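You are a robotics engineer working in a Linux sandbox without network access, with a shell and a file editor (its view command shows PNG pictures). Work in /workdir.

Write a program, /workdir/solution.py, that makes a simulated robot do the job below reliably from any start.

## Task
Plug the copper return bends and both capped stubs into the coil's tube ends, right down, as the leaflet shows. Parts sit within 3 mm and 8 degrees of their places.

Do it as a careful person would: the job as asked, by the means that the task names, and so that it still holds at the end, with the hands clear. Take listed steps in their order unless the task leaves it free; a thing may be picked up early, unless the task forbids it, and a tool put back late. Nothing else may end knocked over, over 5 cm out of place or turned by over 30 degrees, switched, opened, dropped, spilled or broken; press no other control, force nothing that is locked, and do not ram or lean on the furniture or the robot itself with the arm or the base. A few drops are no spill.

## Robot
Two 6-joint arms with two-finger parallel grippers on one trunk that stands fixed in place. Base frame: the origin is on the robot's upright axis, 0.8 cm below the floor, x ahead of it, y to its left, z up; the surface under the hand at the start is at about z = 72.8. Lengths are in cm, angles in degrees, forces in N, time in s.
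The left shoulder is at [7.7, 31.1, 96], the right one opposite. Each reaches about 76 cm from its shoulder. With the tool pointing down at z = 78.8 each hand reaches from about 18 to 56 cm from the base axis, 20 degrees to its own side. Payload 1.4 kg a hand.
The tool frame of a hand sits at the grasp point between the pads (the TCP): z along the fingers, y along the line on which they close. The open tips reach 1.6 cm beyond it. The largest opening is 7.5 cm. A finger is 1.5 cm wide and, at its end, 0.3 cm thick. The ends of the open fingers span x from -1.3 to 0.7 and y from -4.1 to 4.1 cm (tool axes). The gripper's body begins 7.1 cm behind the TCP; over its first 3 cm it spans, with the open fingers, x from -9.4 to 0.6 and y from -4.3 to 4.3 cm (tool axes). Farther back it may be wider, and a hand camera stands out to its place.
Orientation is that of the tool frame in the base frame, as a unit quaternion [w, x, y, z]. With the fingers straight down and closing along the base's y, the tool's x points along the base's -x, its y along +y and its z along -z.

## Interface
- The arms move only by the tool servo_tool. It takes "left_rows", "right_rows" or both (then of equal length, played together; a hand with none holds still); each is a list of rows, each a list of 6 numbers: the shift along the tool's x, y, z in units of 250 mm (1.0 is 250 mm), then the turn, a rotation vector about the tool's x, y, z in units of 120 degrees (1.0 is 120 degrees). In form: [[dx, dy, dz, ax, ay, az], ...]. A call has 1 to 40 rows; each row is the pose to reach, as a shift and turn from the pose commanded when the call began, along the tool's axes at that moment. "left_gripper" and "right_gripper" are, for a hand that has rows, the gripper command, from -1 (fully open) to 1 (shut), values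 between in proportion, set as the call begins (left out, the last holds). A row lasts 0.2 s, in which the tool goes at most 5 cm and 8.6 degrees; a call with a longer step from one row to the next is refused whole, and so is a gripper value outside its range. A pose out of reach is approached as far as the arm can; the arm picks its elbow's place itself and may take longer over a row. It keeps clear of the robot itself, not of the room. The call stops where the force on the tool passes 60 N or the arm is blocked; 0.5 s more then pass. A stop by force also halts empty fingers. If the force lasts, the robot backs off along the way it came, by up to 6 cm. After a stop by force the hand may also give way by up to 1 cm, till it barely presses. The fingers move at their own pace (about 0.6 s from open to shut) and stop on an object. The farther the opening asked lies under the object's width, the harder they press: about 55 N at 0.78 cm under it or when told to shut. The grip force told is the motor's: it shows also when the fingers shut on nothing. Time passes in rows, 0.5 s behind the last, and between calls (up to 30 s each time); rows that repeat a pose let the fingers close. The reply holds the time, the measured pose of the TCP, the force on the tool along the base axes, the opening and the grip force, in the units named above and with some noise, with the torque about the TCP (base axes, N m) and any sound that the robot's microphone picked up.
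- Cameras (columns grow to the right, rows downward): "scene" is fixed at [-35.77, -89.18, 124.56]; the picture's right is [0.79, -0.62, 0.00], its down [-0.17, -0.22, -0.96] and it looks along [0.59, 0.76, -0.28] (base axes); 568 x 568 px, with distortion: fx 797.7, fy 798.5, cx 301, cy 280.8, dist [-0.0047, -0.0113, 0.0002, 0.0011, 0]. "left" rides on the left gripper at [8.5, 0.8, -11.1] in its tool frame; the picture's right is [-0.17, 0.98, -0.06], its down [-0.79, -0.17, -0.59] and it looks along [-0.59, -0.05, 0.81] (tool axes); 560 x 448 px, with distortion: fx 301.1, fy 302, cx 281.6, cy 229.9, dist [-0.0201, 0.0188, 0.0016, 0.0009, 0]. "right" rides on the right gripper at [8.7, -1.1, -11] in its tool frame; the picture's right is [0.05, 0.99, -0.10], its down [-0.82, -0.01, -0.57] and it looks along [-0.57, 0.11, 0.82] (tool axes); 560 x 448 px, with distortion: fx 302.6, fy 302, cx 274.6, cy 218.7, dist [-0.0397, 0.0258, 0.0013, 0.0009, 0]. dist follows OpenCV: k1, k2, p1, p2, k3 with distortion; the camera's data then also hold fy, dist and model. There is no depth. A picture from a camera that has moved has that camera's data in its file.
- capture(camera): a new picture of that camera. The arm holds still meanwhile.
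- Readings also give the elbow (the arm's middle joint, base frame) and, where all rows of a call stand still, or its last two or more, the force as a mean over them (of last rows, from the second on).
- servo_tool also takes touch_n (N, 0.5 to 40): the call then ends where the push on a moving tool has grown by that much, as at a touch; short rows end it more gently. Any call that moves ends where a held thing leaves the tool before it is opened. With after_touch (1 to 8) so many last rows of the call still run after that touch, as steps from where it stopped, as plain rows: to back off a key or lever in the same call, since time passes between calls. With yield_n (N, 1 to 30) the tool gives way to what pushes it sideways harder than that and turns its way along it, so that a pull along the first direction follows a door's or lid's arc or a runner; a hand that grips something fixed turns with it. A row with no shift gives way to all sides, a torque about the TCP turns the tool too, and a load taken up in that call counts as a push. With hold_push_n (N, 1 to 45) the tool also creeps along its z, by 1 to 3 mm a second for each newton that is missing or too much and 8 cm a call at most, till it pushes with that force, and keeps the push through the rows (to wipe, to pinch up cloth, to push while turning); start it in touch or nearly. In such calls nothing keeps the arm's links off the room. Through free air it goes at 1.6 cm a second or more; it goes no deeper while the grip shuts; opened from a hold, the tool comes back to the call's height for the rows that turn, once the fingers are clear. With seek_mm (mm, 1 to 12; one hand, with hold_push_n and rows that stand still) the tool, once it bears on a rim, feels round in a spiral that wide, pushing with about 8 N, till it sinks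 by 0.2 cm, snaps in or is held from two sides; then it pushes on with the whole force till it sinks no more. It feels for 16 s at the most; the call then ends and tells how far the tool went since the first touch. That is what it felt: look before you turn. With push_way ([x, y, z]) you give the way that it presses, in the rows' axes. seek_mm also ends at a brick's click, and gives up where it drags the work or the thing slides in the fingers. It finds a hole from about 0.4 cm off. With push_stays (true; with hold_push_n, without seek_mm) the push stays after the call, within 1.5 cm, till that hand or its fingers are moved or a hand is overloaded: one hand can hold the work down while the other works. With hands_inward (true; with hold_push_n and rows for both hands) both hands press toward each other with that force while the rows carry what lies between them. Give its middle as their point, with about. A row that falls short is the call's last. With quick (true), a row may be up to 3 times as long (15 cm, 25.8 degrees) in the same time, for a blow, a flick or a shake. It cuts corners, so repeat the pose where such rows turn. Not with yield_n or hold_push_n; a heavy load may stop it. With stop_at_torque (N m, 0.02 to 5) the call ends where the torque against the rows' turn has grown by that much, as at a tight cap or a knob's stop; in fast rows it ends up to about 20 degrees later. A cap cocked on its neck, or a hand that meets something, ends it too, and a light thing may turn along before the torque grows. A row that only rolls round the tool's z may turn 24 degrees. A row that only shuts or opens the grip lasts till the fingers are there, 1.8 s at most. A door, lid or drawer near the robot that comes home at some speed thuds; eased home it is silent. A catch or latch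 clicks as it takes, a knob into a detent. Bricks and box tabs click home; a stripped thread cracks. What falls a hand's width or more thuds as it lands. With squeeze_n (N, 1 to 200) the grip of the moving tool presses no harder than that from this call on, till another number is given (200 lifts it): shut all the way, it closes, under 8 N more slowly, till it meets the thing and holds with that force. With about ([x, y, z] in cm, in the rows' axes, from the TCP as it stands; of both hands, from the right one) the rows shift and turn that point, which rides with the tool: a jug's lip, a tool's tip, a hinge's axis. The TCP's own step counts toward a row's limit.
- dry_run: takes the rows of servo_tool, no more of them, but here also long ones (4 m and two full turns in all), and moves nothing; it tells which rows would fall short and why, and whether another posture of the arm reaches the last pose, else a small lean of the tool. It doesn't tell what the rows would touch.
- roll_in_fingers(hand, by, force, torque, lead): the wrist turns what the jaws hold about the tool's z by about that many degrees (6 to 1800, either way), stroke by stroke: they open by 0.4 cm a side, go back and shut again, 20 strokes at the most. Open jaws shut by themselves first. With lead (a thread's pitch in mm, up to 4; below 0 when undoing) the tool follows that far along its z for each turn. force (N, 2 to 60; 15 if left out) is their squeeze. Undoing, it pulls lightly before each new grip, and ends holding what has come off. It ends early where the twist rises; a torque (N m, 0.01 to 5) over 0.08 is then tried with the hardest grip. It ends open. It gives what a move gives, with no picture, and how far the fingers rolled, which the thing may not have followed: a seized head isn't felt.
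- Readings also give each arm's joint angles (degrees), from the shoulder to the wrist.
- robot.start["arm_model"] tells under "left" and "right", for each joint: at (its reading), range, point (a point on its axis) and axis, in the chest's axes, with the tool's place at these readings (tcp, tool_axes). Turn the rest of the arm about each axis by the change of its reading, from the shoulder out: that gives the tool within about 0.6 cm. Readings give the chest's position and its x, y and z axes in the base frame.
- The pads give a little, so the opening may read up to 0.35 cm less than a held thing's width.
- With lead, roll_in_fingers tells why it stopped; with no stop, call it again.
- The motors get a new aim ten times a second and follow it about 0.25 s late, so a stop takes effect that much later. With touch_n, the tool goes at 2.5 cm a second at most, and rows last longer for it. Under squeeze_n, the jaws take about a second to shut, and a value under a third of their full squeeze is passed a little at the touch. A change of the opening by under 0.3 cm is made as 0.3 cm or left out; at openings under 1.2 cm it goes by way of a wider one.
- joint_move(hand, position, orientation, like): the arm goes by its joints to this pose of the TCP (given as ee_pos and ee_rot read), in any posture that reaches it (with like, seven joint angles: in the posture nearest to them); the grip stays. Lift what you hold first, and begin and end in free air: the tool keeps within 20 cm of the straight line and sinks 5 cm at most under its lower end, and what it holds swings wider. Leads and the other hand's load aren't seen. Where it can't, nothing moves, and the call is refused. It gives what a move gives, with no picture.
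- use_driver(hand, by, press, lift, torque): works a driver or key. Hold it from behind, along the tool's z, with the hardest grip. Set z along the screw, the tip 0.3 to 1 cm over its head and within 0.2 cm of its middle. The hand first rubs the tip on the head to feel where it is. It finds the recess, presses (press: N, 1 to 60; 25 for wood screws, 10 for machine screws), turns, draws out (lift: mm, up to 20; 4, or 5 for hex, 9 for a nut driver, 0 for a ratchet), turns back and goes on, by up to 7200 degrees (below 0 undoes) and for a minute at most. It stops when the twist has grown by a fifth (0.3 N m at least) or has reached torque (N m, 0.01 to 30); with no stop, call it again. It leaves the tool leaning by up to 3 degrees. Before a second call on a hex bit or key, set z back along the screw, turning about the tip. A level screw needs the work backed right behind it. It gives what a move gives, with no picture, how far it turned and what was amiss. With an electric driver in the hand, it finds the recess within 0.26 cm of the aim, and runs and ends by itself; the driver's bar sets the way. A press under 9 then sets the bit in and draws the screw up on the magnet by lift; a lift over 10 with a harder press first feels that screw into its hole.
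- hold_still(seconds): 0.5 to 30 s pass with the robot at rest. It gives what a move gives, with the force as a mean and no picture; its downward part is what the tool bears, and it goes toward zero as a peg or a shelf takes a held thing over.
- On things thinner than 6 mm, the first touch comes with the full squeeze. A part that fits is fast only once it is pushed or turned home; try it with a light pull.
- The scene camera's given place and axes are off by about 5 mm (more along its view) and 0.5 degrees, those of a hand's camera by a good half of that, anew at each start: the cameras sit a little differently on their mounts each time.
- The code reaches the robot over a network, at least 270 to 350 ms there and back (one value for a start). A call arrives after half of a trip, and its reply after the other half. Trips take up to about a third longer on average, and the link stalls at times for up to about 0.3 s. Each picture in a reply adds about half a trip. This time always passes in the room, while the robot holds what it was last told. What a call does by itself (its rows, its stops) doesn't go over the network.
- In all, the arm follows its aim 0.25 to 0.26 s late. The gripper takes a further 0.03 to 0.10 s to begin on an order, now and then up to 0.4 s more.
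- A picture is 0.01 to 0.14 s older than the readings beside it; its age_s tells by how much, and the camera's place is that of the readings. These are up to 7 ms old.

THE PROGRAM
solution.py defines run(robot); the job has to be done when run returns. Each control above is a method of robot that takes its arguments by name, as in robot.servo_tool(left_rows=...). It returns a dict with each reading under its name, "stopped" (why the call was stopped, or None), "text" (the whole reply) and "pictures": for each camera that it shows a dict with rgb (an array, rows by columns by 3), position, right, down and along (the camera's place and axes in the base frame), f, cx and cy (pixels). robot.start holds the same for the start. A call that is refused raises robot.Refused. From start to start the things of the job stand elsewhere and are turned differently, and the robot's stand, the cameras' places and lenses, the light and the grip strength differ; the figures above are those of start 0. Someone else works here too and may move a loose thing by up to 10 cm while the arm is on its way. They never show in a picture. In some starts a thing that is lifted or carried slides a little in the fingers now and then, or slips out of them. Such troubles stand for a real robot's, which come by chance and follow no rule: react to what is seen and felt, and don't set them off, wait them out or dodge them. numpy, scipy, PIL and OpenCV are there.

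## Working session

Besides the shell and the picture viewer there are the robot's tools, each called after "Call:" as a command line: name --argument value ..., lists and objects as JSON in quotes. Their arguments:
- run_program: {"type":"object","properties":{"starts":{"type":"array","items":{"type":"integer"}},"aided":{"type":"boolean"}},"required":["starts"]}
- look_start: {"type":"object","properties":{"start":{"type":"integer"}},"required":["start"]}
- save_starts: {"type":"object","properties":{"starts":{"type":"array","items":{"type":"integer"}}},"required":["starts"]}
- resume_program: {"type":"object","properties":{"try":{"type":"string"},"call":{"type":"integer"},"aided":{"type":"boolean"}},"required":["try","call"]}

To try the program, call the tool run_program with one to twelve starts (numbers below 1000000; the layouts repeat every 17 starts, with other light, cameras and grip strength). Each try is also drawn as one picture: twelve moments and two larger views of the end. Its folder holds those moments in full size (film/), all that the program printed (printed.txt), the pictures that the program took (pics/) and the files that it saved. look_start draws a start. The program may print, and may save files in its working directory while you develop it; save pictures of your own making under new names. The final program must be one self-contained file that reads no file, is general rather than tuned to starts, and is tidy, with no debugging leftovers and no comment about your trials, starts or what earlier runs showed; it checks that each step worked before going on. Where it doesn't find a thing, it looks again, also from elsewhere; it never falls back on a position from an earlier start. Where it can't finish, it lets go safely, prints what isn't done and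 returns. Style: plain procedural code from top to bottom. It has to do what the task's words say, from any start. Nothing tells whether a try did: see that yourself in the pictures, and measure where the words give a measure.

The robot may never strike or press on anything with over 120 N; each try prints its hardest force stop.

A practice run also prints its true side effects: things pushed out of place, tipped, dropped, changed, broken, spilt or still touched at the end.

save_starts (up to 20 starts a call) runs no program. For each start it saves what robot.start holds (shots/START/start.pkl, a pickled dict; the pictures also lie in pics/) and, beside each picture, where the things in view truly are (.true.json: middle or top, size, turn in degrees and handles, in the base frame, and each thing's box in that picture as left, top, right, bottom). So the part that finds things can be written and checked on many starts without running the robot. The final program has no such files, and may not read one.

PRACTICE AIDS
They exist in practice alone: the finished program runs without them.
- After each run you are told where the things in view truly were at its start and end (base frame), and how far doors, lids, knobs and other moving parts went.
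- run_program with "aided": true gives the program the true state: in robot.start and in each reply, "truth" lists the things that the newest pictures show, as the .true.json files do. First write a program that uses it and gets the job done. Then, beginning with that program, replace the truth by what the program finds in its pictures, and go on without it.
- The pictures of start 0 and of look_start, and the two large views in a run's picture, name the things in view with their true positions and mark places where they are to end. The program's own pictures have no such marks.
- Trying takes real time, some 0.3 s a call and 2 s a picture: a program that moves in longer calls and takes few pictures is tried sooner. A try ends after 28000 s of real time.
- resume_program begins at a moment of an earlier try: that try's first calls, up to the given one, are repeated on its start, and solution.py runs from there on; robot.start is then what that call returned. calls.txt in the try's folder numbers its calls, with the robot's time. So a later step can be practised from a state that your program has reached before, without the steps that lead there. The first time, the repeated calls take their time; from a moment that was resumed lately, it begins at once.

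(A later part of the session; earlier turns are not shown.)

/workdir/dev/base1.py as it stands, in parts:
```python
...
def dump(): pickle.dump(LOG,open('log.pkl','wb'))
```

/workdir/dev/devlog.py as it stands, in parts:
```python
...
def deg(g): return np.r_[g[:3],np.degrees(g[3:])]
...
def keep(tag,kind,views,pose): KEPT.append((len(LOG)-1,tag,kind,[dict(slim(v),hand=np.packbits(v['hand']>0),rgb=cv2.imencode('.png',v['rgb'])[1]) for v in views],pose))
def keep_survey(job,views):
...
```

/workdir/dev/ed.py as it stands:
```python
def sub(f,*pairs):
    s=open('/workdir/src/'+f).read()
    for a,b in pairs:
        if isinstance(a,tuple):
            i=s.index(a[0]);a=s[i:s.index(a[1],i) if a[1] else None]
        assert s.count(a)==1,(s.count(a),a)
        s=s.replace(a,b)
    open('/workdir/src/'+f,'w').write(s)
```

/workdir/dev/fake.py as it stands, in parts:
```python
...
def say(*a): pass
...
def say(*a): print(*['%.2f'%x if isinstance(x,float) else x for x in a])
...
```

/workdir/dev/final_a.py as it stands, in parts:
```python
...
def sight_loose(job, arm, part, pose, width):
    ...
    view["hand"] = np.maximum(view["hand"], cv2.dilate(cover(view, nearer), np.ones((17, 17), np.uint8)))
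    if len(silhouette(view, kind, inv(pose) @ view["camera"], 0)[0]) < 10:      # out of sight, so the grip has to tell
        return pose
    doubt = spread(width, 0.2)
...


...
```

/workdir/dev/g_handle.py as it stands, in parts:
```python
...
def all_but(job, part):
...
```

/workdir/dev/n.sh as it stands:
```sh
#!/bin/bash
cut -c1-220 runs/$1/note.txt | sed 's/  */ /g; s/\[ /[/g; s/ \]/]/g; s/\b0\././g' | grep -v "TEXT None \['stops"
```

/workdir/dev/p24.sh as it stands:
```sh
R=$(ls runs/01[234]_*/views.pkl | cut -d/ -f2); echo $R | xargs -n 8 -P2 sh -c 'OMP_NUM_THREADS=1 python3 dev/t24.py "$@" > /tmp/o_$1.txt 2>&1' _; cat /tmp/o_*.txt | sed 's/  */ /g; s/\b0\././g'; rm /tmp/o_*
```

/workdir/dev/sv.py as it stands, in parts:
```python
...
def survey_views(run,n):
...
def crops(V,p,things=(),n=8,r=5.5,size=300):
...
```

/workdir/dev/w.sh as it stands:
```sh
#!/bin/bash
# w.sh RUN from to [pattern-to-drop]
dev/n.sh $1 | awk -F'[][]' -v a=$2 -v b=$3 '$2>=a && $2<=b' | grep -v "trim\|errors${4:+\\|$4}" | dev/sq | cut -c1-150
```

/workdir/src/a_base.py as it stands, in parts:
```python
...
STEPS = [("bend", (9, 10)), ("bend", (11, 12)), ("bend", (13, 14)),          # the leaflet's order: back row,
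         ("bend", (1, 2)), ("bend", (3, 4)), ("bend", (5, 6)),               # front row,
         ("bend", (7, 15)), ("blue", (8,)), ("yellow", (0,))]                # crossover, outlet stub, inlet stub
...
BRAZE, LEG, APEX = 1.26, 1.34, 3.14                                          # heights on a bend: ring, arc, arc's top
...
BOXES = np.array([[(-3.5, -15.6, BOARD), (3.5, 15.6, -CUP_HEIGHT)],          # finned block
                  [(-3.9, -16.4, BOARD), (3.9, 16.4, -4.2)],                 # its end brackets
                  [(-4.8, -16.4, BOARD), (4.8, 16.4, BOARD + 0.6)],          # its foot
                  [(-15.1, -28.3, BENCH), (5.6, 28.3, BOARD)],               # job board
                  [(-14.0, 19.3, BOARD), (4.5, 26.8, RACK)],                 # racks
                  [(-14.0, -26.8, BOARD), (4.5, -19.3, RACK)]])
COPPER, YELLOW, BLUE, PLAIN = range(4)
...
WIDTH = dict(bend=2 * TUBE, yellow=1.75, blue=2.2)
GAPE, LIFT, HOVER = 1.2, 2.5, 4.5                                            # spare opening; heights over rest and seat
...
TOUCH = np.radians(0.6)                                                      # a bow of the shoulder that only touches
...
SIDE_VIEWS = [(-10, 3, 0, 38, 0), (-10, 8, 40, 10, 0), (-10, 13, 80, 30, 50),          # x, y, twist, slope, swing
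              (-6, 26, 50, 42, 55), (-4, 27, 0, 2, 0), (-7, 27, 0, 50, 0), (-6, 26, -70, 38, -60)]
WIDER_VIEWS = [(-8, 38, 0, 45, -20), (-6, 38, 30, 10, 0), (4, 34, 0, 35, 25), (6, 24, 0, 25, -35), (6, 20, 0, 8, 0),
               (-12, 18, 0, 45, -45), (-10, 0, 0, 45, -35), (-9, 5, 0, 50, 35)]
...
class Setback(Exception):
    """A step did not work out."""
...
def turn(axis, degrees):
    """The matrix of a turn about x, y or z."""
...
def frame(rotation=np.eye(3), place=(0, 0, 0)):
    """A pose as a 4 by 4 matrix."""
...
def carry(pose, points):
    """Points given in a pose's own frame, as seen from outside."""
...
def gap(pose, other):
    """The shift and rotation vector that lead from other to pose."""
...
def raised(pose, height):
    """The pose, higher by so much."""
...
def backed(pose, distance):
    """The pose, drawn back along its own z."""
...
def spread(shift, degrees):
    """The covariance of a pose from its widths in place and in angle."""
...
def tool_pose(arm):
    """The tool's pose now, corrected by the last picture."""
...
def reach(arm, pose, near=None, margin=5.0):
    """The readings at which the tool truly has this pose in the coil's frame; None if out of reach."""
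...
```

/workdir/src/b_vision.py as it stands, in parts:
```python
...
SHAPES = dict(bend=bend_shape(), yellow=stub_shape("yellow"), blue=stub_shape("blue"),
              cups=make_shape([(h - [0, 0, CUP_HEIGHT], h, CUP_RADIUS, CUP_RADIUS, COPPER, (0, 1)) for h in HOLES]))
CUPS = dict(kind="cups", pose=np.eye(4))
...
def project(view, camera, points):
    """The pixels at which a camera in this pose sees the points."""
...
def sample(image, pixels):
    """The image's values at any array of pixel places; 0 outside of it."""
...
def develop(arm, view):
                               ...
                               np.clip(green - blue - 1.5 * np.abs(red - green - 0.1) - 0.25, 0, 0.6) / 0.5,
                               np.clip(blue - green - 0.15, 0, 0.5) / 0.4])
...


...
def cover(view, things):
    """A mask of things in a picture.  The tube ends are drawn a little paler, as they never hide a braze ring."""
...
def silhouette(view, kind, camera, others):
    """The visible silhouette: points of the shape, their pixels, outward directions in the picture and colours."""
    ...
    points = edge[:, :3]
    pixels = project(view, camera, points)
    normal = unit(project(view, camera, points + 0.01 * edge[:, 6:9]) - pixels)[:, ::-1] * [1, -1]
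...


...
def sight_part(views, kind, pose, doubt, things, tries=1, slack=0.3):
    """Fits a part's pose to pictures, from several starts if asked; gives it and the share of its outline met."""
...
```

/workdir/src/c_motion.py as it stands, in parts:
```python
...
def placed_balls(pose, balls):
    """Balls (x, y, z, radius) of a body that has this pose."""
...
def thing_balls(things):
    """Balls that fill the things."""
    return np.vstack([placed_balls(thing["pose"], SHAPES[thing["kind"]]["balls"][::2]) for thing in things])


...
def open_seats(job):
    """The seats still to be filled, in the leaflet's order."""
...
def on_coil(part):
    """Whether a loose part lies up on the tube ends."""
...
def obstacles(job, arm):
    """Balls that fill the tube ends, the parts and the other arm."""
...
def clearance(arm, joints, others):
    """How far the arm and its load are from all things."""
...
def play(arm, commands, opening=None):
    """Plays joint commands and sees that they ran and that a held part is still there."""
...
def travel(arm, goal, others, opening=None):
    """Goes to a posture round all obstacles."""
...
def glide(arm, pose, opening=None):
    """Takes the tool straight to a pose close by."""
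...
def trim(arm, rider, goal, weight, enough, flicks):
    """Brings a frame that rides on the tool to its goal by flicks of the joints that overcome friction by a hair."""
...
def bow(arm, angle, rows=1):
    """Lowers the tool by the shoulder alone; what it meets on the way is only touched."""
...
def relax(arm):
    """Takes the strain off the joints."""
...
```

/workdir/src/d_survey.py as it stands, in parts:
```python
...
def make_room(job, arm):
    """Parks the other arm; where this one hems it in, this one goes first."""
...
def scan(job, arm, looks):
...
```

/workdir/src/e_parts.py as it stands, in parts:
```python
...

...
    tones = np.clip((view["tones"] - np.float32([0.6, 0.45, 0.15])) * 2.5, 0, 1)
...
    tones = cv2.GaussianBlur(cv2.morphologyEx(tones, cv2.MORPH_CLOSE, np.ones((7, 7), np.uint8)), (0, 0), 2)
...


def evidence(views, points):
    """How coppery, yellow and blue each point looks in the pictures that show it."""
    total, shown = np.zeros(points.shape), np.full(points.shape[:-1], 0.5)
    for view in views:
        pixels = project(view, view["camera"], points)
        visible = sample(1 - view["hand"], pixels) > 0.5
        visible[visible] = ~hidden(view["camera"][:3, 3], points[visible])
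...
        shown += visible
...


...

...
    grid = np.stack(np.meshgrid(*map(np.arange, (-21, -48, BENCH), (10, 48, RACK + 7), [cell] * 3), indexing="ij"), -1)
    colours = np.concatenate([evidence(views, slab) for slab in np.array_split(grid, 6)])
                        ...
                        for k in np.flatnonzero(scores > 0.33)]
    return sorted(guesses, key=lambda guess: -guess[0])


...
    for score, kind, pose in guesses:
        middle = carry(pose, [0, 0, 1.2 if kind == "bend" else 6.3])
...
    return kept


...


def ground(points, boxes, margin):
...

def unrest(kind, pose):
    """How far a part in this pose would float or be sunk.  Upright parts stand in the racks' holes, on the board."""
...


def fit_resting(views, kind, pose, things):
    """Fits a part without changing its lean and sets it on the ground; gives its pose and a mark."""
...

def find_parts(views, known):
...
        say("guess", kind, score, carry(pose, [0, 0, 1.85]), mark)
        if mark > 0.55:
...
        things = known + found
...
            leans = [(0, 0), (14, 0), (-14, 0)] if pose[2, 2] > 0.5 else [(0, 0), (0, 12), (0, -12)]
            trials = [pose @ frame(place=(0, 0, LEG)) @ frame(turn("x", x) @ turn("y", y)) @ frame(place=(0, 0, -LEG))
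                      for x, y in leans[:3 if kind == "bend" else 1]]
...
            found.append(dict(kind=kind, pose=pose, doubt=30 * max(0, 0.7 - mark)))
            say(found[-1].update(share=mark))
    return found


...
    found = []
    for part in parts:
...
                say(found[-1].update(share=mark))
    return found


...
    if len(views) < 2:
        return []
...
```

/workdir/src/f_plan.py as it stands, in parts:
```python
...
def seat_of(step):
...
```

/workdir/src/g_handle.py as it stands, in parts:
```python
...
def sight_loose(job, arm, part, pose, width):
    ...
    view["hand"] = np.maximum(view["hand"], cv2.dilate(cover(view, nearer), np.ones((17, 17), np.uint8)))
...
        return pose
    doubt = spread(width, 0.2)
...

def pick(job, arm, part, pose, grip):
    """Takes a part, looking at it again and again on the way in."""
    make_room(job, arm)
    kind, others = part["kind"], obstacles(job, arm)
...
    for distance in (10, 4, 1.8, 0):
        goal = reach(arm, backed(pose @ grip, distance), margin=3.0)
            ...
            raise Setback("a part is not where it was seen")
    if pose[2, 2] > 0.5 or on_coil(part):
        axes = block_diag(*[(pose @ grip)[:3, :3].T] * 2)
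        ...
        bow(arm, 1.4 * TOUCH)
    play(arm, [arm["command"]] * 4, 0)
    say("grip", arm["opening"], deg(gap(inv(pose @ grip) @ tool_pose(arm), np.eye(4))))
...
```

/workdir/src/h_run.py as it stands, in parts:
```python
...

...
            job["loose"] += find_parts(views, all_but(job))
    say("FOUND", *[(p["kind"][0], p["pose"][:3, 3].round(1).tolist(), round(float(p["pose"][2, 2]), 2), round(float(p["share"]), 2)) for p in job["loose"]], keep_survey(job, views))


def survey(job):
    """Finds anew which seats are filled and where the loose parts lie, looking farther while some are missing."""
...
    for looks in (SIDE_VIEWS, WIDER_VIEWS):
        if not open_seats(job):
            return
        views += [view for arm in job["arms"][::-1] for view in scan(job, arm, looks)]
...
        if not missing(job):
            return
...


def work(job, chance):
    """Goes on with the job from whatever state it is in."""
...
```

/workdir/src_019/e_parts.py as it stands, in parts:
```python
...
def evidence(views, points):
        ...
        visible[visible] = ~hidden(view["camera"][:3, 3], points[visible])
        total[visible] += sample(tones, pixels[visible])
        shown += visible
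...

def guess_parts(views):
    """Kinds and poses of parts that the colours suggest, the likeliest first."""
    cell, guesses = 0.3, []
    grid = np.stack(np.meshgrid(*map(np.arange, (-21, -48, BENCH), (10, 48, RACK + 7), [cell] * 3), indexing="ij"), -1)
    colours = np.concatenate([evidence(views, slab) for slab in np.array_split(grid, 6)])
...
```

```bash
cd /workdir && cat > /tmp/e.py <<'EOF'
import sys; sys.path.insert(0,'/workdir/dev')
from ed import sub
sub('b_vision.py',
('''                               np.clip(blue - green - 0.15, 0, 0.5) / 0.4])
''','''                               np.clip(blue - green - 0.15, 0, 0.5) / 0.4])
    view["red"] = green - blue < 0.33 * (red - green)
'''))
sub('e_parts.py',
(('def evidence(', '        pixels = project(view'), '''def unexplained(view, known):
    """A picture with the known things masked, and with only those tones that neither wood nor red paint can have."""
    tones = np.clip((view["tones"] - np.float32([0.6, 0.45, 0.15])) * 2.5, 0, 1)
    tones[view["red"], COPPER] = 0
    tones = cv2.GaussianBlur(cv2.morphologyEx(tones, cv2.MORPH_CLOSE, np.ones((7, 7), np.uint8)), (0, 0), 2)
    mask = cv2.dilate(cover(view, [CUPS, *known]), np.ones((3, 3), np.uint8))
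    return dict(view, tones=tones, hand=np.maximum(view["hand"], mask))


def evidence(views, points):
    """How coppery, yellow and blue each point looks in the pictures that show it."""
    total, shown = np.zeros(points.shape), np.full(points.shape[:-1], 0.5)
    for view in views:
'''),
('total[visible] += sample(tones, pixels[visible])', 'total[visible] += sample(view["tones"], pixels[visible])'),
('''def guess_parts(views):
    """Kinds and poses of parts that the colours suggest, the likeliest first."""
    cell, guesses = 0.3, []
''', '''def guess_parts(views, known):
    """Scores, kinds and poses of further parts that the colours suggest, the likeliest first."""
    cell, guesses, views = 0.3, [], [unexplained(view, known) for view in views]
'''),
('''    return sorted(guesses, key=lambda guess: -guess[0])
''', '''    return sorted(guesses, key=lambda guess: -guess[0])


def thinned(guesses, per_place, most):
    """The best guesses that differ from each other, with only so many for one place."""
    middles, kept = np.full((1, 3), 99.0), []
    for score, kind, pose in guesses:
        middle = carry(pose, [0, 0, 1.2 if kind == "bend" else 6.3])
        apart = norm(middles - middle, axis=1)
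        if len(kept) < most and apart.min() > 0.65 and (apart < 2.5).sum() < per_place:
            middles = np.vstack([middles, middle])
            kept.append((score, kind, pose))
    return kept


def showing(views, kind, pose):
    """The pictures in which a part in this pose would be seen."""
    return [view for view in views if len(silhouette(view, kind, inv(pose) @ view["camera"], 0)[0]) >= 16]
'''),
(('def find_parts(', None), '''def find_parts(views, known):
    """The parts that the pictures show at rest on the ground, besides the known ones."""
    fitted, found = [], []
    for score, kind, pose in thinned(guess_parts(views, known), 5, 160):
        seeing = showing(views, kind, pose)
        pose, mark = fit_resting(seeing, kind, pose, known) if len(seeing) > 1 else (pose, 0)
        say("guess", kind, score, carry(pose, [0, 0, 1.85]), mark)
        if mark > 0.55:
            fitted.append((mark + 0.6 * score + (kind != "bend"), kind, pose, seeing))
    for _, kind, pose, seeing in sorted(fitted, key=lambda entry: -entry[0]):
        things = known + found
        own = np.array([cover(view, [dict(kind=kind, pose=pose)]) for view in seeing])
        if (own * [cover(view, things) for view in seeing]).sum() < 0.4 * own.sum():
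            leans = [(0, 0), (14, 0), (-14, 0)] if pose[2, 2] > 0.5 else [(0, 0), (0, 12), (0, -12)]
            trials = [pose @ frame(place=(0, 0, LEG)) @ frame(turn("x", x) @ turn("y", y)) @ frame(place=(0, 0, -LEG))
                      for x, y in leans[:3 if kind == "bend" else 1]]
            pose, mark = max((fit_resting(seeing, kind, trial, things) for trial in trials), key=lambda pair: pair[1])
            found.append(dict(kind=kind, pose=pose, doubt=30 * max(0, 0.7 - mark)))
            say(found[-1].update(share=mark))
    return found


def find_again(views, parts, seated):
    """Those parts that were seen for sure before and are still there; one now half hidden keeps its former pose."""
    found = []
    for part in parts:
        kind, pose, things = part["kind"], part["pose"], [other for other in parts + seated if other is not part]
        seeing = showing(views, kind, pose)
        if len(seeing) > 1 and not part["doubt"]:
            anew, mark = fit_resting(seeing, kind, pose, things)
            if mark > 0.75 or sight_part(seeing, kind, pose, spread(0.02, 0.2), things, slack=1.5)[1] > 0.45:
                found.append(dict(kind=kind, pose=anew if mark > 0.75 else pose, doubt=0))
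                say(found[-1].update(share=mark))
    return found


def find_stray(views, kind, pose, known):
    """The part that lies or leans in any way near a pose, as a list of one or none."""
    views = showing(views, kind, pose)[:10]
    if len(views) < 2:
        return []
    for doubt, tries in ((spread((1.5, 1.8, 0.8), 50), 160), (spread(0.3, 8), 12)):
        pose, share = sight_part(views, kind, pose, doubt, known, tries, slack=1.5)
    part = dict(kind=kind, pose=pose, doubt=0.1)
    own, rest = np.array([cover(view, [part]) for view in views]), [unexplained(view, known) for view in views]
    coloured = (own * [(view["tones"].max(2) > 0.2) & (view["hand"] == 0) for view in rest]).sum() / (own.sum() + 1)
    balls, others = thing_balls([part]), thing_balls([CUPS, *known])
    room = min((balls[:, 2] - balls[:, 3] - ground(balls, BOXES[2:4], -0.45)).min() + 0.5,
               (cdist(balls[:, :3], others[:, :3]) - balls[:, 3:] - others[:, 3]).min() + 1.5 * on_coil(part))
    say("stray", kind, pose[:3, 3], pose[:3, 2], share, float(coloured), float(room), keep("stray", kind, views[:4], pose), part.update(share=share))
    return [part] if share > 0.6 and coloured > 0.35 and room > -0.45 else []


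def missing(job):
    """The kinds of which the job needs more parts than are known."""
    known, needed = [thing["kind"] for thing in all_but(job)], [kind for kind, _ in STEPS]
    return {kind for kind in needed if known.count(kind) < needed.count(kind)}
'''))
sub('g_handle.py',
('''    if len(silhouette(view, kind, inv(pose) @ view["camera"], 0)[0]) < 10:      # out of sight, so the grip has to tell
''', '''    if not showing([view], kind, pose):         # out of sight, so the grip has to tell
'''),
('''    kind, others = part["kind"], obstacles(job, arm)
    for distance in (10''', '''    kind, others = part["kind"], obstacles(job, arm)
    part["doubt"] += 1                  # should this fail, the part has to be found afresh
    for distance in (10'''))
sub('h_run.py',
(('def survey(job):', 'def work('), '''def take_stock(job, views, before):
    """Finds the loose parts in pictures, with the more effort the longer some are missing."""
    job["loose"] = find_again(views, before, job["seated"])
    for effort in range(3):
        if effort == 2 and missing(job):
            job["loose"] = [part for part in job["loose"] if part["doubt"] < 2]
            guesses = [guess for guess in guess_parts(views, all_but(job)) if guess[1] in missing(job)]
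            for _, kind, pose in thinned(guesses, 2, 5):
                job["loose"] += find_stray(views, kind, pose, all_but(job)) if kind in missing(job) else []
        if missing(job):
            job["loose"] += find_parts(views, all_but(job))
    say("FOUND", *[(p["kind"][0], p["pose"][:3, 3].round(1).tolist(), round(float(p["pose"][2, 2]), 2), round(float(p["share"]), 2)) for p in job["loose"]], keep_survey(job, views))


def survey(job):
    """Finds anew which seats are filled and where the loose parts lie, looking farther while some are missing."""
    overview, views, before = inspect(job), [], job["loose"]
    for looks in (SIDE_VIEWS, WIDER_VIEWS):
        if not open_seats(job):
            return
        views += [view for arm in job["arms"][::-1] for view in scan(job, arm, looks)]
        take_stock(job, views, before)
        if not missing(job):
            return
    seat = open_seats(job)[0]
    job["loose"] += find_stray(overview, seat["kind"], raised(seat["pose"], 0.3), all_but(job))


'''))
EOF
python3 /tmp/e.py; cat > dev/t52.py <<'EOF'
# t52.py RUN before now [seed]: take_stock on a stored survey
import sys,time;sys.path.insert(0,'dev')
import fake
from sv import *
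_s=say;fake.say=lambda *a:_s(*[x for x in a if x is not None]) if a[0] not in('guess',None) else None;fake.keep=fake.keep_survey=lambda *a:None
run=sys.argv[1];V0,A=survey_views(run,int(sys.argv[2]));t=time.time();before=find_parts(V0,[]);print(len(before),time.time()-t)
V,A=survey_views(run,int(sys.argv[3]));n=int(os.environ.get('N',0))
for seed in sys.argv[4:] or [0]:
    fake.RANDOM=np.random.default_rng(int(seed));t=time.time()
    job=dict(arms=[A['left'],A['right']],loose=[],seats=[seat_of(s) for s in STEPS]);job['seated']=job['seats'][:n]
    take_stock(job,V,before);print(time.time()-t)
pickle.dump(job['loose'],open('/tmp/loose.pkl','wb'))
for p in job['loose']:
    if p['doubt'] or p['share']<.75:
        h=pick_holds(job,p);print(p['pose'][:3,3],[(GRIPS[p['kind']][g]['name'],round(h[:,g].min(),1)) for g in np.argsort(h.min(0))[:4]])
EOF
OMP_NUM_THREADS=1 python3 dev/t52.py 020_start104 0 1 0 1 | sed 's/, -12.5\], 1.0//g'
```

```text
9 20.62183451652527
stray bend [ -5.32  23.14 -11.32] [ 0.69 -0.09  0.72] 0.70 0.35 -0.31
FOUND ('b', [-14.5, -26.3, 0.96) ('y', [-10.5, -15.9, 0.79) ('b', [2.3, 23.1, 0.92) ('b', [-2.4, 23.0, 0.5) ('b', [-11.9, 23.1, 0.95) ('b', [2.3, -23.0, 0.95) ('b', [-9.3, -27.8, 0.92) ('b', [-11.0, -33.1, -13.4], 1.0, 0.9) ('b', [-5.3, 23.1, -11.3], 0.72, 0.7)
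37.03687047958374
stray bend [ -5.32  23.13 -11.33] [ 0.69 -0.08  0.72] 0.69 0.36 -0.32
FOUND ('b', [-14.5, -26.3, 0.96) ('y', [-10.5, -15.9, 0.79) ('b', [2.3, 23.1, 0.92) ('b', [-2.4, 23.0, 0.5) ('b', [-11.9, 23.1, 0.95) ('b', [2.3, -23.0, 0.95) ('b', [-9.3, -27.8, 0.92) ('b', [-11.0, -33.1, -13.4], 1.0, 0.9) ('b', [-5.3, 23.1, -11.3], 0.72, 0.69)
38.40409874916077
[ -2.42  23.04 -12.5 ] [((-48, 27, 0, 1.1), np.float64(15.5)), ((0, -18, 0, 2.1), np.float64(inf)), ((36, -18, 0, 1.8), np.float64(inf)), ((24, -18, 0, 1.9), np.float64(inf))]
[ -5.32  23.13 -11.33] [((75, 12, 0, 0.9), np.float64(8.5)), ((-75, -3, 0, 1.1), np.float64(8.8)), ((75, 27, 0, 0.9), np.float64(8.9)), ((90, 12, 0, 0.5), np.float64(8.9))]
```

```bash
cd /workdir && cat > /tmp/e.py <<'EOF'
import sys; sys.path.insert(0,'/workdir/dev')
from ed import sub
sub('e_parts.py',
(('    own, rest = np.array([cover(view, [part])', '    balls, others = thing_balls([part])'), '''    own, rest = np.array([cover(view, [part]) > 0 for view in views]), [unexplained(view, known) for view in views]
    bare = own & [view["hand"] == 0 for view in rest]
    coloured = (bare & [view["tones"].max(2) > 0.2 for view in rest]).sum() / max(bare.sum(), 0.4 * own.sum(), 1)
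'''),
('coloured > 0.35 and', 'coloured > 0.5 and'))
sub('g_handle.py', ('if pose[2, 2] > 0.5 or on_coil(part):', 'if abs(pose[2, 2]) > 0.35 or on_coil(part):'))
EOF
python3 /tmp/e.py; OMP_NUM_THREADS=1 python3 dev/t52.py 020_start104 0 1 2 | grep stray; for s in 101 105 107; do echo == $s; grep -v "trim\|errors" runs/020_start$s/note.txt | grep -B7 SETBACK | grep -v "FOUND\|  part " | dev/sq | cut -c1-130; done
```

```text
stray bend [ -5.34  23.14 -11.4 ] [ 0.73 -0.08  0.68] 0.72 0.61 -0.45
stray bend [ -5.38  23.14 -11.31] [ 0.74 -0.08  0.67] 0.70 0.59 -0.46
stray bend [ -5.37  23.16 -11.34] [ 0.73 -0.08  0.67] 0.73 0.63 -0.45
== 101
[137] part 1 [-.03 -.04 -.05 .07] .99
[139] part 1 [.02 .01 .01 .06] .99
[141] part 1 [.01 . -.01 -.] .98
[144] grip 1.12 [-.02 .07 -.03 .13 -.09 -.18]
[146] pull [.5 .63] 1.50
[151] track left .05 -.04 -.15 .91 False
[153] held [1.22 -.03 .01 -.27 -21.24 .49] .95 [(.93, 357), (.96, 273)]
[153] SETBACK the part sits badly in the fingers
== 105
[250] PLAN 4 bend left [4. 30. -12.] .00 (-79, -3, 44, .4) 1.77 4.50
[253] part 1 [.12 .02 .02 -.31] .88
[255] part 1 [.03 .11 -.04 -.28] .78
[257] part 1 [.01 . -.01 -.33] .75
[259] part 1 [. -. -.01 -.31] .68
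[259] part 12 [.03 -.02 -.02 -.88] .75
[263] grip .00 [.1 .44 -.71 -.51 1.29 -.88]
[265] SETBACK a grip missed its part
--
[330] held [.01 .05 -.02 .3 -.08 .23] .97 [(.87, 201), (.9, 167)]
[330] off [.08 .04 -.03] [1.24 .54 -.81]
[333] held [.01 .03 -.01 .13 .09 -.26] .00 [(.76, 173), (.89, 160)]
[333] push 0 [.01 .01 .78 -.83 .22 -.83]
[337] held [.09 -.08 -.02 -.66 -.31 .91] .24 [(.69, 173), (.91, 161)]
[337] push 8 [-.16 -.01 .03 -1.49 1.15 -.62]
[341] check (3, 4) .49 [-.01 -. -.02 -.16 -1.32 -.]
[341] SETBACK a part may not sit in its place
--
[385] part 1 [.02 .03 -.01 .38] .89
[387] part 1 [.09 .02 . .33] .91
[389] part 1 [-.01 -. .01 .39] .89
[391] part 1 [. -.23 .15 -.12] .77
[395] grip 1.47 [.46 .34 .02 -.96 .99 -.25]
[400] track right .05 .15 .03 .91 False
[402] held [-.01 .42 .62 6.52 10.68 -10.07] .88 [(.76, 224), (.91, 206)]
[402] SETBACK the part sits badly in the fingers
== 107
[214] part 1 [-.09 .11 -. -.04] .97
[216] part 1 [.08 .01 .05 -.06] .98
[218] part 1 [.03 .03 .03 -.05] .96
[220] part 1 [-.02 -.01 -.01 -.04] .94
[223] grip 1.19 [-.13 -.06 .02 -.16 .22 -.07]
[227] pull [.19 .4 .31 1.01] 1.50
[228] TEXT stopped in row 1 (left hand): the held thing left the tool; the commanded pose is now the measured one []
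[230] SETBACK the part slipped out of the fingers
--
[278] part 1 [-.02 -.04 -.02 .01] .35
[278] part 12 [.16 -.38 .78 -.17] .35
[278] part 1 [-.02 -.04 -.02 .01] .35
[283] grip 1.56 [.1 -.2 -.09 .11 .22 .14]
[287] pull [.16 .06 .23 1.52] 4.50
[291] track right -.03 .10 .08 .81 False
[293] held [-1.65 .73 1.57 46.03 -49.43 108.43] .88 [(.83, 189), (.8, 371)]
[293] SETBACK the part sits badly in the fingers
--
[388] check (1, 2) .98 [-.08 .03 -.04 .35 1.23 .33]
[388] PLAN 4 bend left [-10. 16. -12.] .00 (-90, -18, 62, .8) 2.27 4.79
[391] part 1 [-.04 .12 .01 -.07] .92
[393] part 1 [.06 .09 .01 -.02] .83
[395] part 1 [.04 .02 . .04] .87
[397] part 1 [.03 .06 .02 .16] .90
[401] grip .00 [.77 -.33 -.71 .27 2.45 .05]
[403] SETBACK a grip missed its part
--
[523] held [.03 .04 .03 .11 -.51 .53] .92 [(.84, 122), (.92, 165)]
[523] off [-.03 -.01 -.01] [1.06 -.62 .58]
[526] held [-.04 .02 .01 .26 .61 -.09] .31 [(.88, 131), (.93, 138)]
[526] push 0 [-.09 .01 .81 .21 2.19 -.53]
[530] held [.18 .04 -.02 .78 -1.52 -.69] .74 [(.83, 137), (.91, 138)]
[530] push 8 [-.16 .01 .04 1.56 1.78 -1.51]
[534] check (5, 6) .54 [.09 .05 -.03 .31 -2.59 .32]
[534] SETBACK a part may not sit in its place
```

```bash
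cd /workdir && python3 dev/k.py 020_start105 255 259 391 && cp v/a.png v/b.png && python3 dev/k.py 020_start107 393 397 272 274 && python3 -c "
import cv2,numpy as np
a,b=cv2.imread('v/b.png'),cv2.imread('v/a.png');cv2.imwrite('v/a.png',cv2.resize(np.vstack([a[:380],b[:380]]),None,fx=.85,fy=.85))"; dev/w.sh 020_start107 231 277 "check\|track" | cut -c1-140; grep FOUND runs/020_start107/note.txt | sed 's/, -12.5\], 1.0//g' | dev/sq
```

```text
[269] FOUND ('b', [-14.2, -27.7, -12.5], 1.0, .96) ('y', [-14.2, -21.7, -12.5], 1.0, .88) ('b', [-6.4, -30.8, -13.4], 1.0, .95) ('b', [2.9, 
[269] PLAN 3 bend left [2. 24. -12.] 1.00 (24, 42, 0, 1.2) 14.24 1.39
[272] part 1 [-.1 .23 -.24 .] .52
[272] part 12 [-.08 .41 -.27 -.01] .70
[274] part 1 [-.16 .14 -.44 -.02] .49
[274] part 12 [.05 -.42 .34 .49] .70
[276] part 1 [.02 .16 -.03 .05] .89
[78] FOUND ('y', [-14.2, -21.7, .9) ('b', [-14.2, -27.7, .93) ('b', [2.4, 23.2, .93) ('b', [-2.4, 23.1, .95) ('b', [-6.5, -30.8, -13.4], 1.0, .94) ('b', [-13.1, 15.2, .91) ('b', [-2.4, -23.1, .9) ('b', [-9.3, 14.5, .89) ('b', [2.9, -30.7, -13.4], 1.0, .94)
[269] FOUND ('b', [-14.2, -27.7, .96) ('y', [-14.2, -21.7, .88) ('b', [-6.4, -30.8, -13.4], 1.0, .95) ('b', [2.9, -30.7, -13.4], 1.0, .92) ('b', [1.7, 24.4, .74) ('b', [2.4, 23.1, .73)
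[339] FOUND ('y', [-14.2, -21.6, .89) ('b', [-14.2, -27.7, .91) ('b', [2.2, 23.2, .9) ('b', [-6.5, -30.8, -13.4], 1.0, .94) ('b', [-9.7, 15.9, -11.9], .0, .88) ('b', [2.9, -30.7, -13.4], 1.0, .94)
[442] FOUND ('b', [-14.2, -27.7, .94) ('y', [-14.1, -21.6, .92) ('b', [3.0, -30.7, -13.4], 1.0, .95) ('b', [-6.5, -30.9, -13.4], 1.0, .92) ('b', [-10.2, 16.0, -11.9], -.0, .88)
[574] FOUND ('b', [-14.2, -27.7, .95) ('y', [-14.1, -21.7, .91) ('b', [3.0, -30.8, -13.4], 1.0, .93)
```

View /workdir/v/a.png

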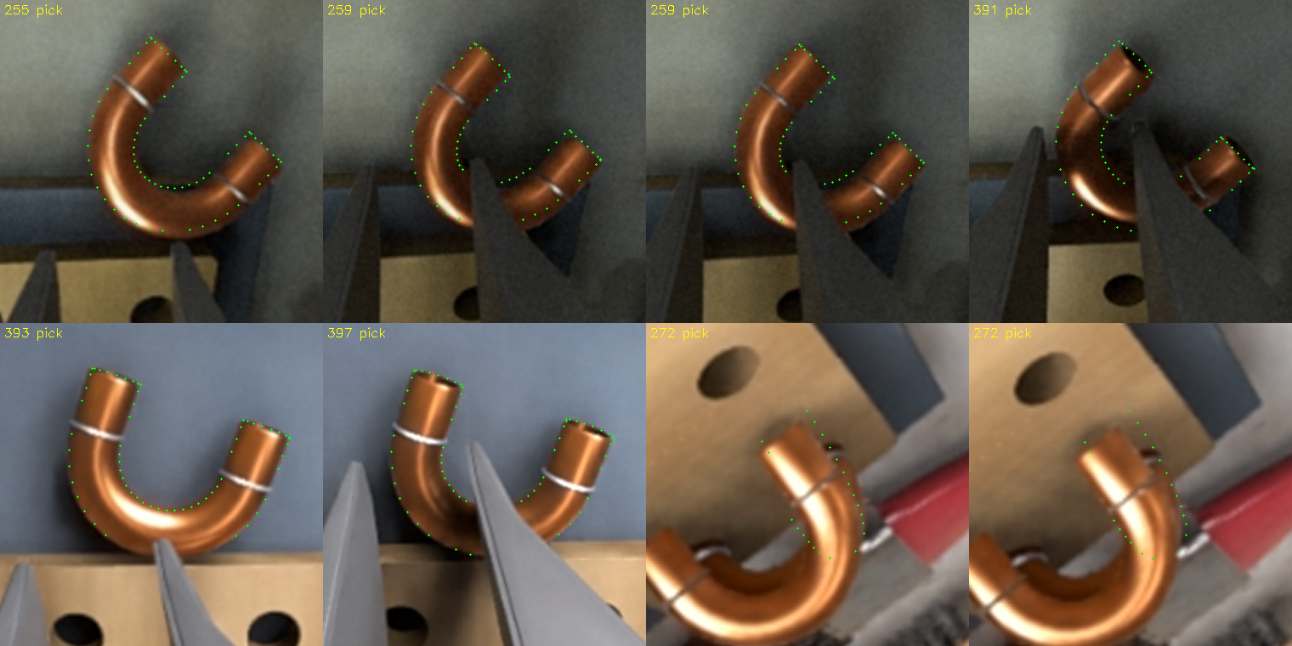

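```bash
cd /workdir && cat > /tmp/e.py <<'EOF'
import sys; sys.path.insert(0,'/workdir/dev')
from ed import sub
sub('e_parts.py',
('''def fit_resting(''', '''def clashes(kind, pose, things):
    """Whether a part in this pose would reach deep into the board or into other things."""
    balls, others = thing_balls([dict(kind=kind, pose=pose)]), thing_balls(things)
    sunk = ground(balls, BOXES[2:4], -0.45) - balls[:, 2]
    return sunk.max() > 0.4 or (cdist(balls[:, :3], others[:, :3]) < balls[:, 3:] + others[:, 3] - 0.65).any()


def fit_resting('''),
('''        if (own * [cover(view, things) for view in seeing]).sum() < 0.4 * own.sum():
''', '''        taken = own * [cover(view, things) for view in seeing]
        if taken.sum() < 0.4 * own.sum() and not clashes(kind, pose, things):
'''),
(('    balls, others = thing_balls([part]), thing_balls([CUPS', '    say("stray"'), ''),
('float(room), ', 'clashes(kind, pose, known), '),
('and room > -0.45 else', 'and not clashes(kind, pose, known) else'))
sub('c_motion.py', ('''    return np.vstack([placed_balls(thing["pose"], SHAPES[thing["kind"]]["balls"][::2]) for thing in things])
''', '''    balls = [placed_balls(thing["pose"], SHAPES[thing["kind"]]["balls"][::2]) for thing in things]
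    return np.vstack([np.zeros((0, 4)), *balls])
'''))
sub('g_handle.py',
(('def pick(job', '    play(arm, [arm["command"]] * 4, 0)'), '''def approach(job, arm, part, pose, grip):
    """Brings the open fingers round a part, looking at it again and again on the way in; gives its pose as seen."""
    others, lying = obstacles(job, arm), abs(pose[2, 2]) < 0.35 and not on_coil(part)
    for distance in (10, 4, 1.8, 0):
        goal = reach(arm, backed(pose @ grip, distance), margin=3.0)
        if distance < 4:
            glide(arm, backed(pose @ grip, distance))
        elif distance == 4 or (goal is not None and clearance(dict(arm, opening=3.5), goal, others) > 2):
            travel(arm, goal, others, WIDTH[part["kind"]] + GAPE)
        else:
            continue
        seen = sight_loose(job, arm, part, pose, 0.3 if distance > 3 else 0.15)
        if seen is not None:
            pose = seen
        elif distance > 3:
            raise Setback("a part is not where it was seen")
        if distance < (4 if lying else 1):
            weight = np.diag([1 if lying else 0.6, 1, 0.3, 1, 1, 2]) @ block_diag(*[(pose @ grip)[:3, :3].T] * 2)
            say("  near", distance, deg(gap(inv(backed(pose @ grip, distance)) @ tool_pose(arm), np.eye(4)))[:3])
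            trim(arm, np.eye(4), backed(pose @ grip, distance), weight, 0.14, 3)
    if lying:                           # the fingertips have to reach the ground beside it
        bow(arm, TOUCH)
        play(arm, [arm["joints"]] * 3, WIDTH[part["kind"]] + 0.45)
        bow(arm, 1.4 * TOUCH)
    else:
        relax(arm)
    return pose


def pick(job, arm, part, pose, grip):
    """Takes a part, sees by the opening that it is held, and lifts it."""
    make_room(job, arm)
    part["doubt"] += 1                  # should this fail, the part has to be found afresh
    kind, pose = part["kind"], approach(job, arm, part, pose, grip)
'''))
EOF
python3 /tmp/e.py; (N=3 OMP_NUM_THREADS=1 python3 dev/t52.py 020_start107 0 1 0 1 | sed 's/, -12.5\], 1.0//g' > /tmp/a.txt &  OMP_NUM_THREADS=1 N=5 python3 dev/t52.py 020_start104 0 5 0 1 | sed 's/, -12.5\], 1.0//g'; wait; cat /tmp/a.txt)
```

```text
9 22.0352885723114
stray bend [ -4.99  22.93 -11.95] [ 0.72 -0.02  0.7 ] 0.66 0.53 False
FOUND ('b', [-14.4, -26.5, 0.9) ('y', [-10.4, -16.0, 0.81) ('b', [-2.4, 23.0, 0.58) ('b', [-5.0, 22.9, -12.0], 0.7, 0.66)
38.16687369346619
stray bend [ -4.94  22.95 -12.03] [ 0.7  -0.03  0.72] 0.66 0.53 False
FOUND ('b', [-14.4, -26.5, 0.9) ('y', [-10.4, -16.0, 0.81) ('b', [-2.4, 23.0, 0.58) ('b', [-4.9, 23.0, -12.0], 0.72, 0.66)
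38.629019260406494
[ -2.42  23.04 -12.5 ] [((0, 27, 0, 1.4), np.float64(5.5)), ((0, 42, 0, 1.4), np.float64(7.3)), ((-36, -3, 0, 1.4), np.float64(8.2)), ((48, 27, 0, 1.1), np.float64(8.3))]
[ -4.94  22.95 -12.03] [((-48, 12, 0, 1.1), np.float64(6.7)), ((-60, 12, 0, 1.0), np.float64(7.1)), ((-48, 27, 0, 1.1), np.float64(7.1)), ((-36, 12, 0, 1.2), np.float64(7.4))]
9 37.21139359474182
stray bend [  0.17  23.07 -11.31] [ 0.48 -0.01  0.87] 0.86 0.89 False
FOUND ('y', [-14.2, -21.7, 0.89) ('b', [-14.2, -27.7, 0.96) ('b', [2.4, 23.2, 0.68) ('b', [-6.4, -30.8, -13.4], 1.0, 0.95) ('b', [2.9, -30.7, -13.4], 1.0, 0.92) ('b', [0.2, 23.1, -11.3], 0.87, 0.86)
44.391698360443115
stray bend [  0.19  23.07 -11.31] [ 0.48 -0.01  0.88] 0.87 0.89 False
FOUND ('y', [-14.2, -21.7, 0.89) ('b', [-14.2, -27.7, 0.96) ('b', [2.4, 23.2, 0.68) ('b', [-6.4, -30.8, -13.4], 1.0, 0.95) ('b', [2.9, -30.7, -13.4], 1.0, 0.92) ('b', [0.2, 23.1, -11.3], 0.88, 0.87)
43.749205589294434
[  2.37  23.18 -12.5 ] [((60, 27, 0, 1.0), np.float64(9.4)), ((48, 27, 0, 1.1), np.float64(10.4)), ((36, 27, 0, 1.1), np.float64(10.5)), ((0, -18, 0, 2.1), np.float64(inf))]
[  0.19  23.07 -11.31] [((-48, -18, 0, 1.7), np.float64(7.3)), ((-75, -3, 0, 1.1), np.float64(7.5)), ((-60, -18, 0, 1.5), np.float64(7.5)), ((-36, -18, 0, 1.8), np.float64(8.0))]
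```

```bash
cd /workdir && cat > dev/t53.py <<'EOF'
import sys,time;sys.path.insert(0,'dev')
import fake
from sv import *
fake.say=lambda *a:None
for n in (1,5,9):
  V,A=survey_views('020_start104',n);known=[dict(kind='bend',pose=frame(place=(-2.42,23.04,-12.5)))]
  for z in (-11.1,-12):
   for sl in (0.3,1.5,2.5):
    p=frame(turn('z',-5)@turn('y',47),(-5.3,23,z));sh=showing(V,'bend',p);p,s=sight_part(sh,'bend',p,spread(.3,8),known,12,sl);say(n,z,sl,len(sh),p[:3,3],p[:3,2],s,sight_part(sh,'bend',p,spread(.01,.1),[],1,sl)[1])
V,A=survey_views('020_start104',5);p=frame(turn('z',-5)@turn('y',47),(-5.4,23,-11.1));print([ (v['camera'][:3,3]-p[:3,3]).round() for v in showing(V,'bend',p)])
crops(V,carry(p,[0,0,2]),[('bend',p)],8,size=240)
EOF
OMP_NUM_THREADS=1 python3 dev/t53.py
```

```text
1 -11.10 0.30 8 [ -5.48  23.07 -11.21] [ 0.74 -0.06  0.67] 0.64 0.62
1 -11.10 1.50 8 [ -5.37  23.14 -11.29] [ 0.7  -0.09  0.71] 0.68 0.59
1 -11.10 2.50 8 [ -5.4   23.15 -11.36] [ 0.74 -0.08  0.67] 0.69 0.54
1 -12 0.30 8 [ -5.53  23.06 -11.18] [ 0.77 -0.06  0.63] 0.65 0.63
1 -12 1.50 8 [ -5.43  23.11 -11.27] [ 0.74 -0.09  0.66] 0.68 0.63
1 -12 2.50 8 [ -5.32  23.16 -11.42] [ 0.73 -0.08  0.68] 0.69 0.49
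5 -11.10 0.30 7 [ -5.09  22.89 -11.86] [ 0.71 -0.04  0.7 ] 0.67 0.57
5 -11.10 1.50 7 [ -4.96  22.99 -12.04] [ 0.71 -0.02  0.71] 0.61 0.55
5 -11.10 2.50 7 [ -5.03  22.99 -12.  ] [ 0.7  -0.01  0.71] 0.63 0.53
5 -12 0.30 7 [ -5.08  22.89 -11.87] [ 0.7  -0.03  0.71] 0.66 0.59
5 -12 1.50 7 [ -4.93  22.98 -12.04] [ 0.71 -0.02  0.71] 0.61 0.56
5 -12 2.50 7 [ -4.9   23.06 -12.11] [ 0.75 -0.    0.66] 0.66 0.57
9 -11.10 0.30 8 [ -5.36  23.25 -11.64] [ 0.72 -0.11  0.68] 0.58 0.55
9 -11.10 1.50 8 [ -5.48  23.26 -11.44] [ 0.82 -0.08  0.57] 0.57 0.51
9 -11.10 2.50 8 [ -5.36  23.26 -11.59] [ 0.79 -0.07  0.61] 0.58 0.54
9 -12 0.30 8 [ -5.51  23.15 -11.45] [ 0.77 -0.09  0.64] 0.61 0.62
9 -12 1.50 8 [ -5.24  23.21 -11.92] [ 0.8  -0.05  0.59] 0.60 0.52
9 -12 2.50 8 [ -5.36  23.29 -11.54] [ 0.83 -0.07  0.55] 0.59 0.50
[array([-17.,  -9.,  21.]), array([-11., -11.,  26.]), array([-17., -16.,  24.]), array([-14., -11.,  20.]), array([-9.,  6., 25.]), array([-21.,   4.,  20.]), array([-9., 17., 22.])]
```

View /workdir/v/a.png

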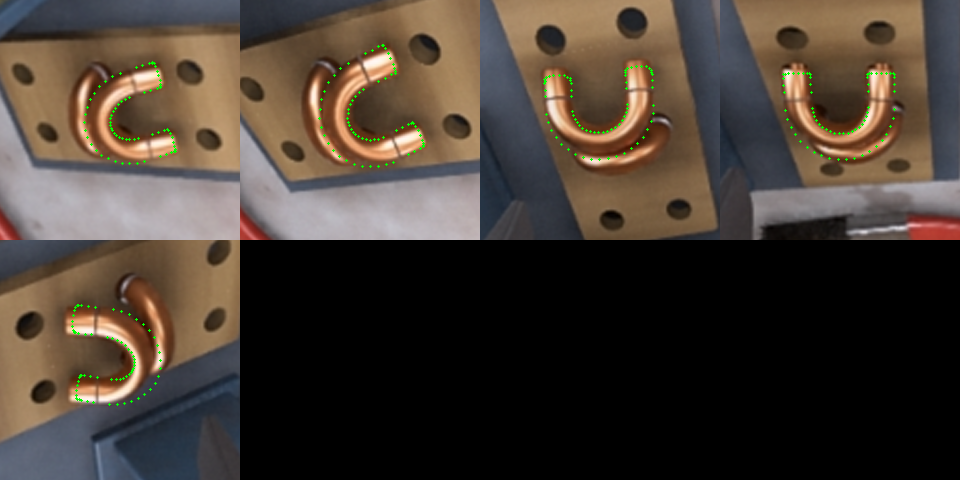

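```bash
cd /workdir && cat > /tmp/e.py <<'EOF'
import sys; sys.path.insert(0,'/workdir/dev')
from ed import sub
sub('e_parts.py',
(('def unrest(', 'def fit_resting('), '''def heights_over_ground(kind, pose, margin):
    """How high each point of a part is over the ground.  Upright parts stand in the racks' holes, on the board."""
    points = carry(pose, SHAPES[kind]["hulls"].reshape(-1, 3))
    return points[:, 2] - ground(points, BOXES[2:4 if pose[2, 2] > 0.92 else None], margin)


def sunk(kind, pose):
    """How deep a part in this pose would reach into the ground."""
    return max(0, -heights_over_ground(kind, pose, -0.45).min())


def unrest(kind, pose):
    """How far a part in this pose would be sunk, or either half of it would float."""
    heights, y = heights_over_ground(kind, pose, 0.35), SHAPES[kind]["hulls"][..., 1].ravel()
    return max(sunk(kind, pose), heights[y > 0].min(), heights[y < 0].min())


def clashes(kind, pose, things):
    """Whether a part in this pose would reach deep into other things."""
    balls, others = thing_balls([dict(kind=kind, pose=pose)]), thing_balls(things)
    return (cdist(balls[:, :3], others[:, :3]) < balls[:, 3:] + others[:, 3] - 0.65).any()


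'''),
(('    for doubt, tries in ((spread((1.5, 1.8', '    part = dict(kind=kind, pose=pose, doubt=0.1)'), '''    pose = sight_part(views, kind, pose, spread((1.5, 1.8, 0.8), 50), known, 160, slack=1.5)[0]
    for degrees in (8, 1, 0.1):
        depth = sunk(kind, pose)
        doubt = spread((0.3, 0.3, 0.002 if depth or degrees < 8 else 0.3), degrees)
        pose, share = sight_part(views, kind, raised(pose, depth), doubt, known, 8, slack=1.5)
'''),
('share > 0.6 and coloured', 'share > 0.55 and coloured'))
EOF
python3 /tmp/e.py; (N=3 OMP_NUM_THREADS=1 python3 dev/t52.py 020_start107 0 1 0 | grep -v FOUND > /tmp/a.txt &  OMP_NUM_THREADS=1 N=5 python3 dev/t52.py 020_start104 0 5 0 1 | grep -v FOUND; wait; cat /tmp/a.txt); sed -i 's/01\[234\]_/01[23468]_/' dev/p24.sh; bash dev/p24.sh | sed 's/ extra//' | tr '\n' ' '
```

```text
9 20.271526336669922
stray bend [ -4.43  23.23 -11.34] [ 0.23 -0.02  0.97] 0.51 0.41 False
stray bend [ -4.46  22.87 -10.96] [0.46 0.2  0.87] 0.54 0.37 False
65.1703884601593
stray bend [ -4.54  23.24 -11.42] [ 0.3  -0.02  0.96] 0.51 0.42 False
stray bend [ -5.41  23.49 -11.01] [ 0.57 -0.14  0.81] 0.45 0.38 False
63.39127802848816
[ -2.42  23.04 -12.5 ] [((0, 27, 0, 1.4), np.float64(1.3)), ((0, 42, 0, 1.4), np.float64(2.3)), ((0, -18, 0, 2.1), np.float64(2.3)), ((24, 27, 0, 1.2), np.float64(2.4))]
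9 36.255897998809814
13.292763233184814
[  2.37  23.18 -12.5 ] [((-24, -18, 0, 1.9), np.float64(3.9)), ((60, 27, 0, 1.0), np.float64(5.7)), ((24, 27, 0, 1.2), np.float64(5.8)), ((36, 27, 0, 1.1), np.float64(6.5))]
[  1.46  25.37 -13.4 ] [((-36, 27, 0, 1.1), np.float64(17.6)), ((-36, 42, 0, 1.1), np.float64(17.7)), ((-48, 27, 0, 1.1), np.float64(18.3)), ((-60, 27, 0, 1.0), np.float64(19.2))]
Still running in the background as job /tmp/bash_jobs.1000/8e3c3be542c2 (pid 26306).
```

```bash
sleep 240; cat /tmp/bash_jobs.1000/8e3c3be542c2/stdout | tail -n +14; cat /tmp/bash_jobs.1000/8e3c3be542c2/rc
```

```text
0
```

```bash
tail -n 1 /tmp/bash_jobs.1000/8e3c3be542c2/stdout | sed 's/min \[1. /[/g; s/fits //g'
```

```text
== 0 9 105 t 20 [.87] == 10 9 124 t 18 [.67] == 11 9 115 t 21 [.79] == 12 9 69 t 12 [.72]  bend [ 4. -30. -12.] err [-.1 -.1 -.4] tilt 90 99 dyaw 1 [1. .72] == 13 9 77 t 15 [.81] == 2 9 101 t 16 [.76] == 3 9 106 t 19 [.8] == 4 9 126 t 23 [.79] == 6 9 88 t 18 [.82] == 8 9 110 t 19 [.81] == 9 9 94 t 17 [.65] == 1 9 79 t 17 [.8] == 15 9 107 t 18 [.81] == 16 9 63 t 13 [.81] == 5 9 79 t 15 [.8] == 10 9 105 t 29 [.7] == 14 9 78 t 27 [.83] == 4 9 113 t 32 [.85] == 7 9 109 t 31 [.84] == 18 9 112 t 29 [.83] == 19 9 84 t 24 [.78] == 20 9 67 t 24 [.78] Traceback (most recent call last):  File "/workdir/dev/t24.py", line 5, in <module>  V,A,T=load_survey(run);G=[];fake.say=lambda *a:G.append(a);t0=time.time()  ~~~~~~~~~~~^^^^^  File "/workdir/dev/fake.py", line 51, in load_survey  L=pickle.load(open(f'runs/{run}/log.pkl','rb'));V,A=pickle.load(open(f'runs/{run}/views.pkl','rb'))  ~~~~^^^^^^^^^^^^^^^^^^^^^^^^^^^^ FileNotFoundError: [Errno 2] No such file or directory: 'runs/016_start21/log.pkl' == 24 9 75 t 23 [.82] == 26 9 80 t 24 [.8] == 27 9 96 t 24 [.74]  bend [-15.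 11. -11.] err [.2 .1 .5] tilt 0 14 dyaw 0 [1. .81] == 28 9 92 t 30 [.78] == 31 9 73 t 24 [.81] == 32 9 116 t 33 [.8] == 34 9 104 t 29 [.88] == 35 9 89 t 26 [.85] == 38 9 107 t 32 [.84] == 39 9 106 t 29 [.83] == 40 9 107 t 28 [.84] == 42 9 117 t 32 [.85] == 43 9 76 t 22 [.77] == 44 9 98 t 26 [.71]  bend [-15. 11. -11.] err [.3 .2 .5] tilt 0 14 dyaw 0 [1. .85] == 46 9 94 t 29 [.79] == 47 9 85 t 27 [.78] == 50 9 66 t 24 [.81] 
```

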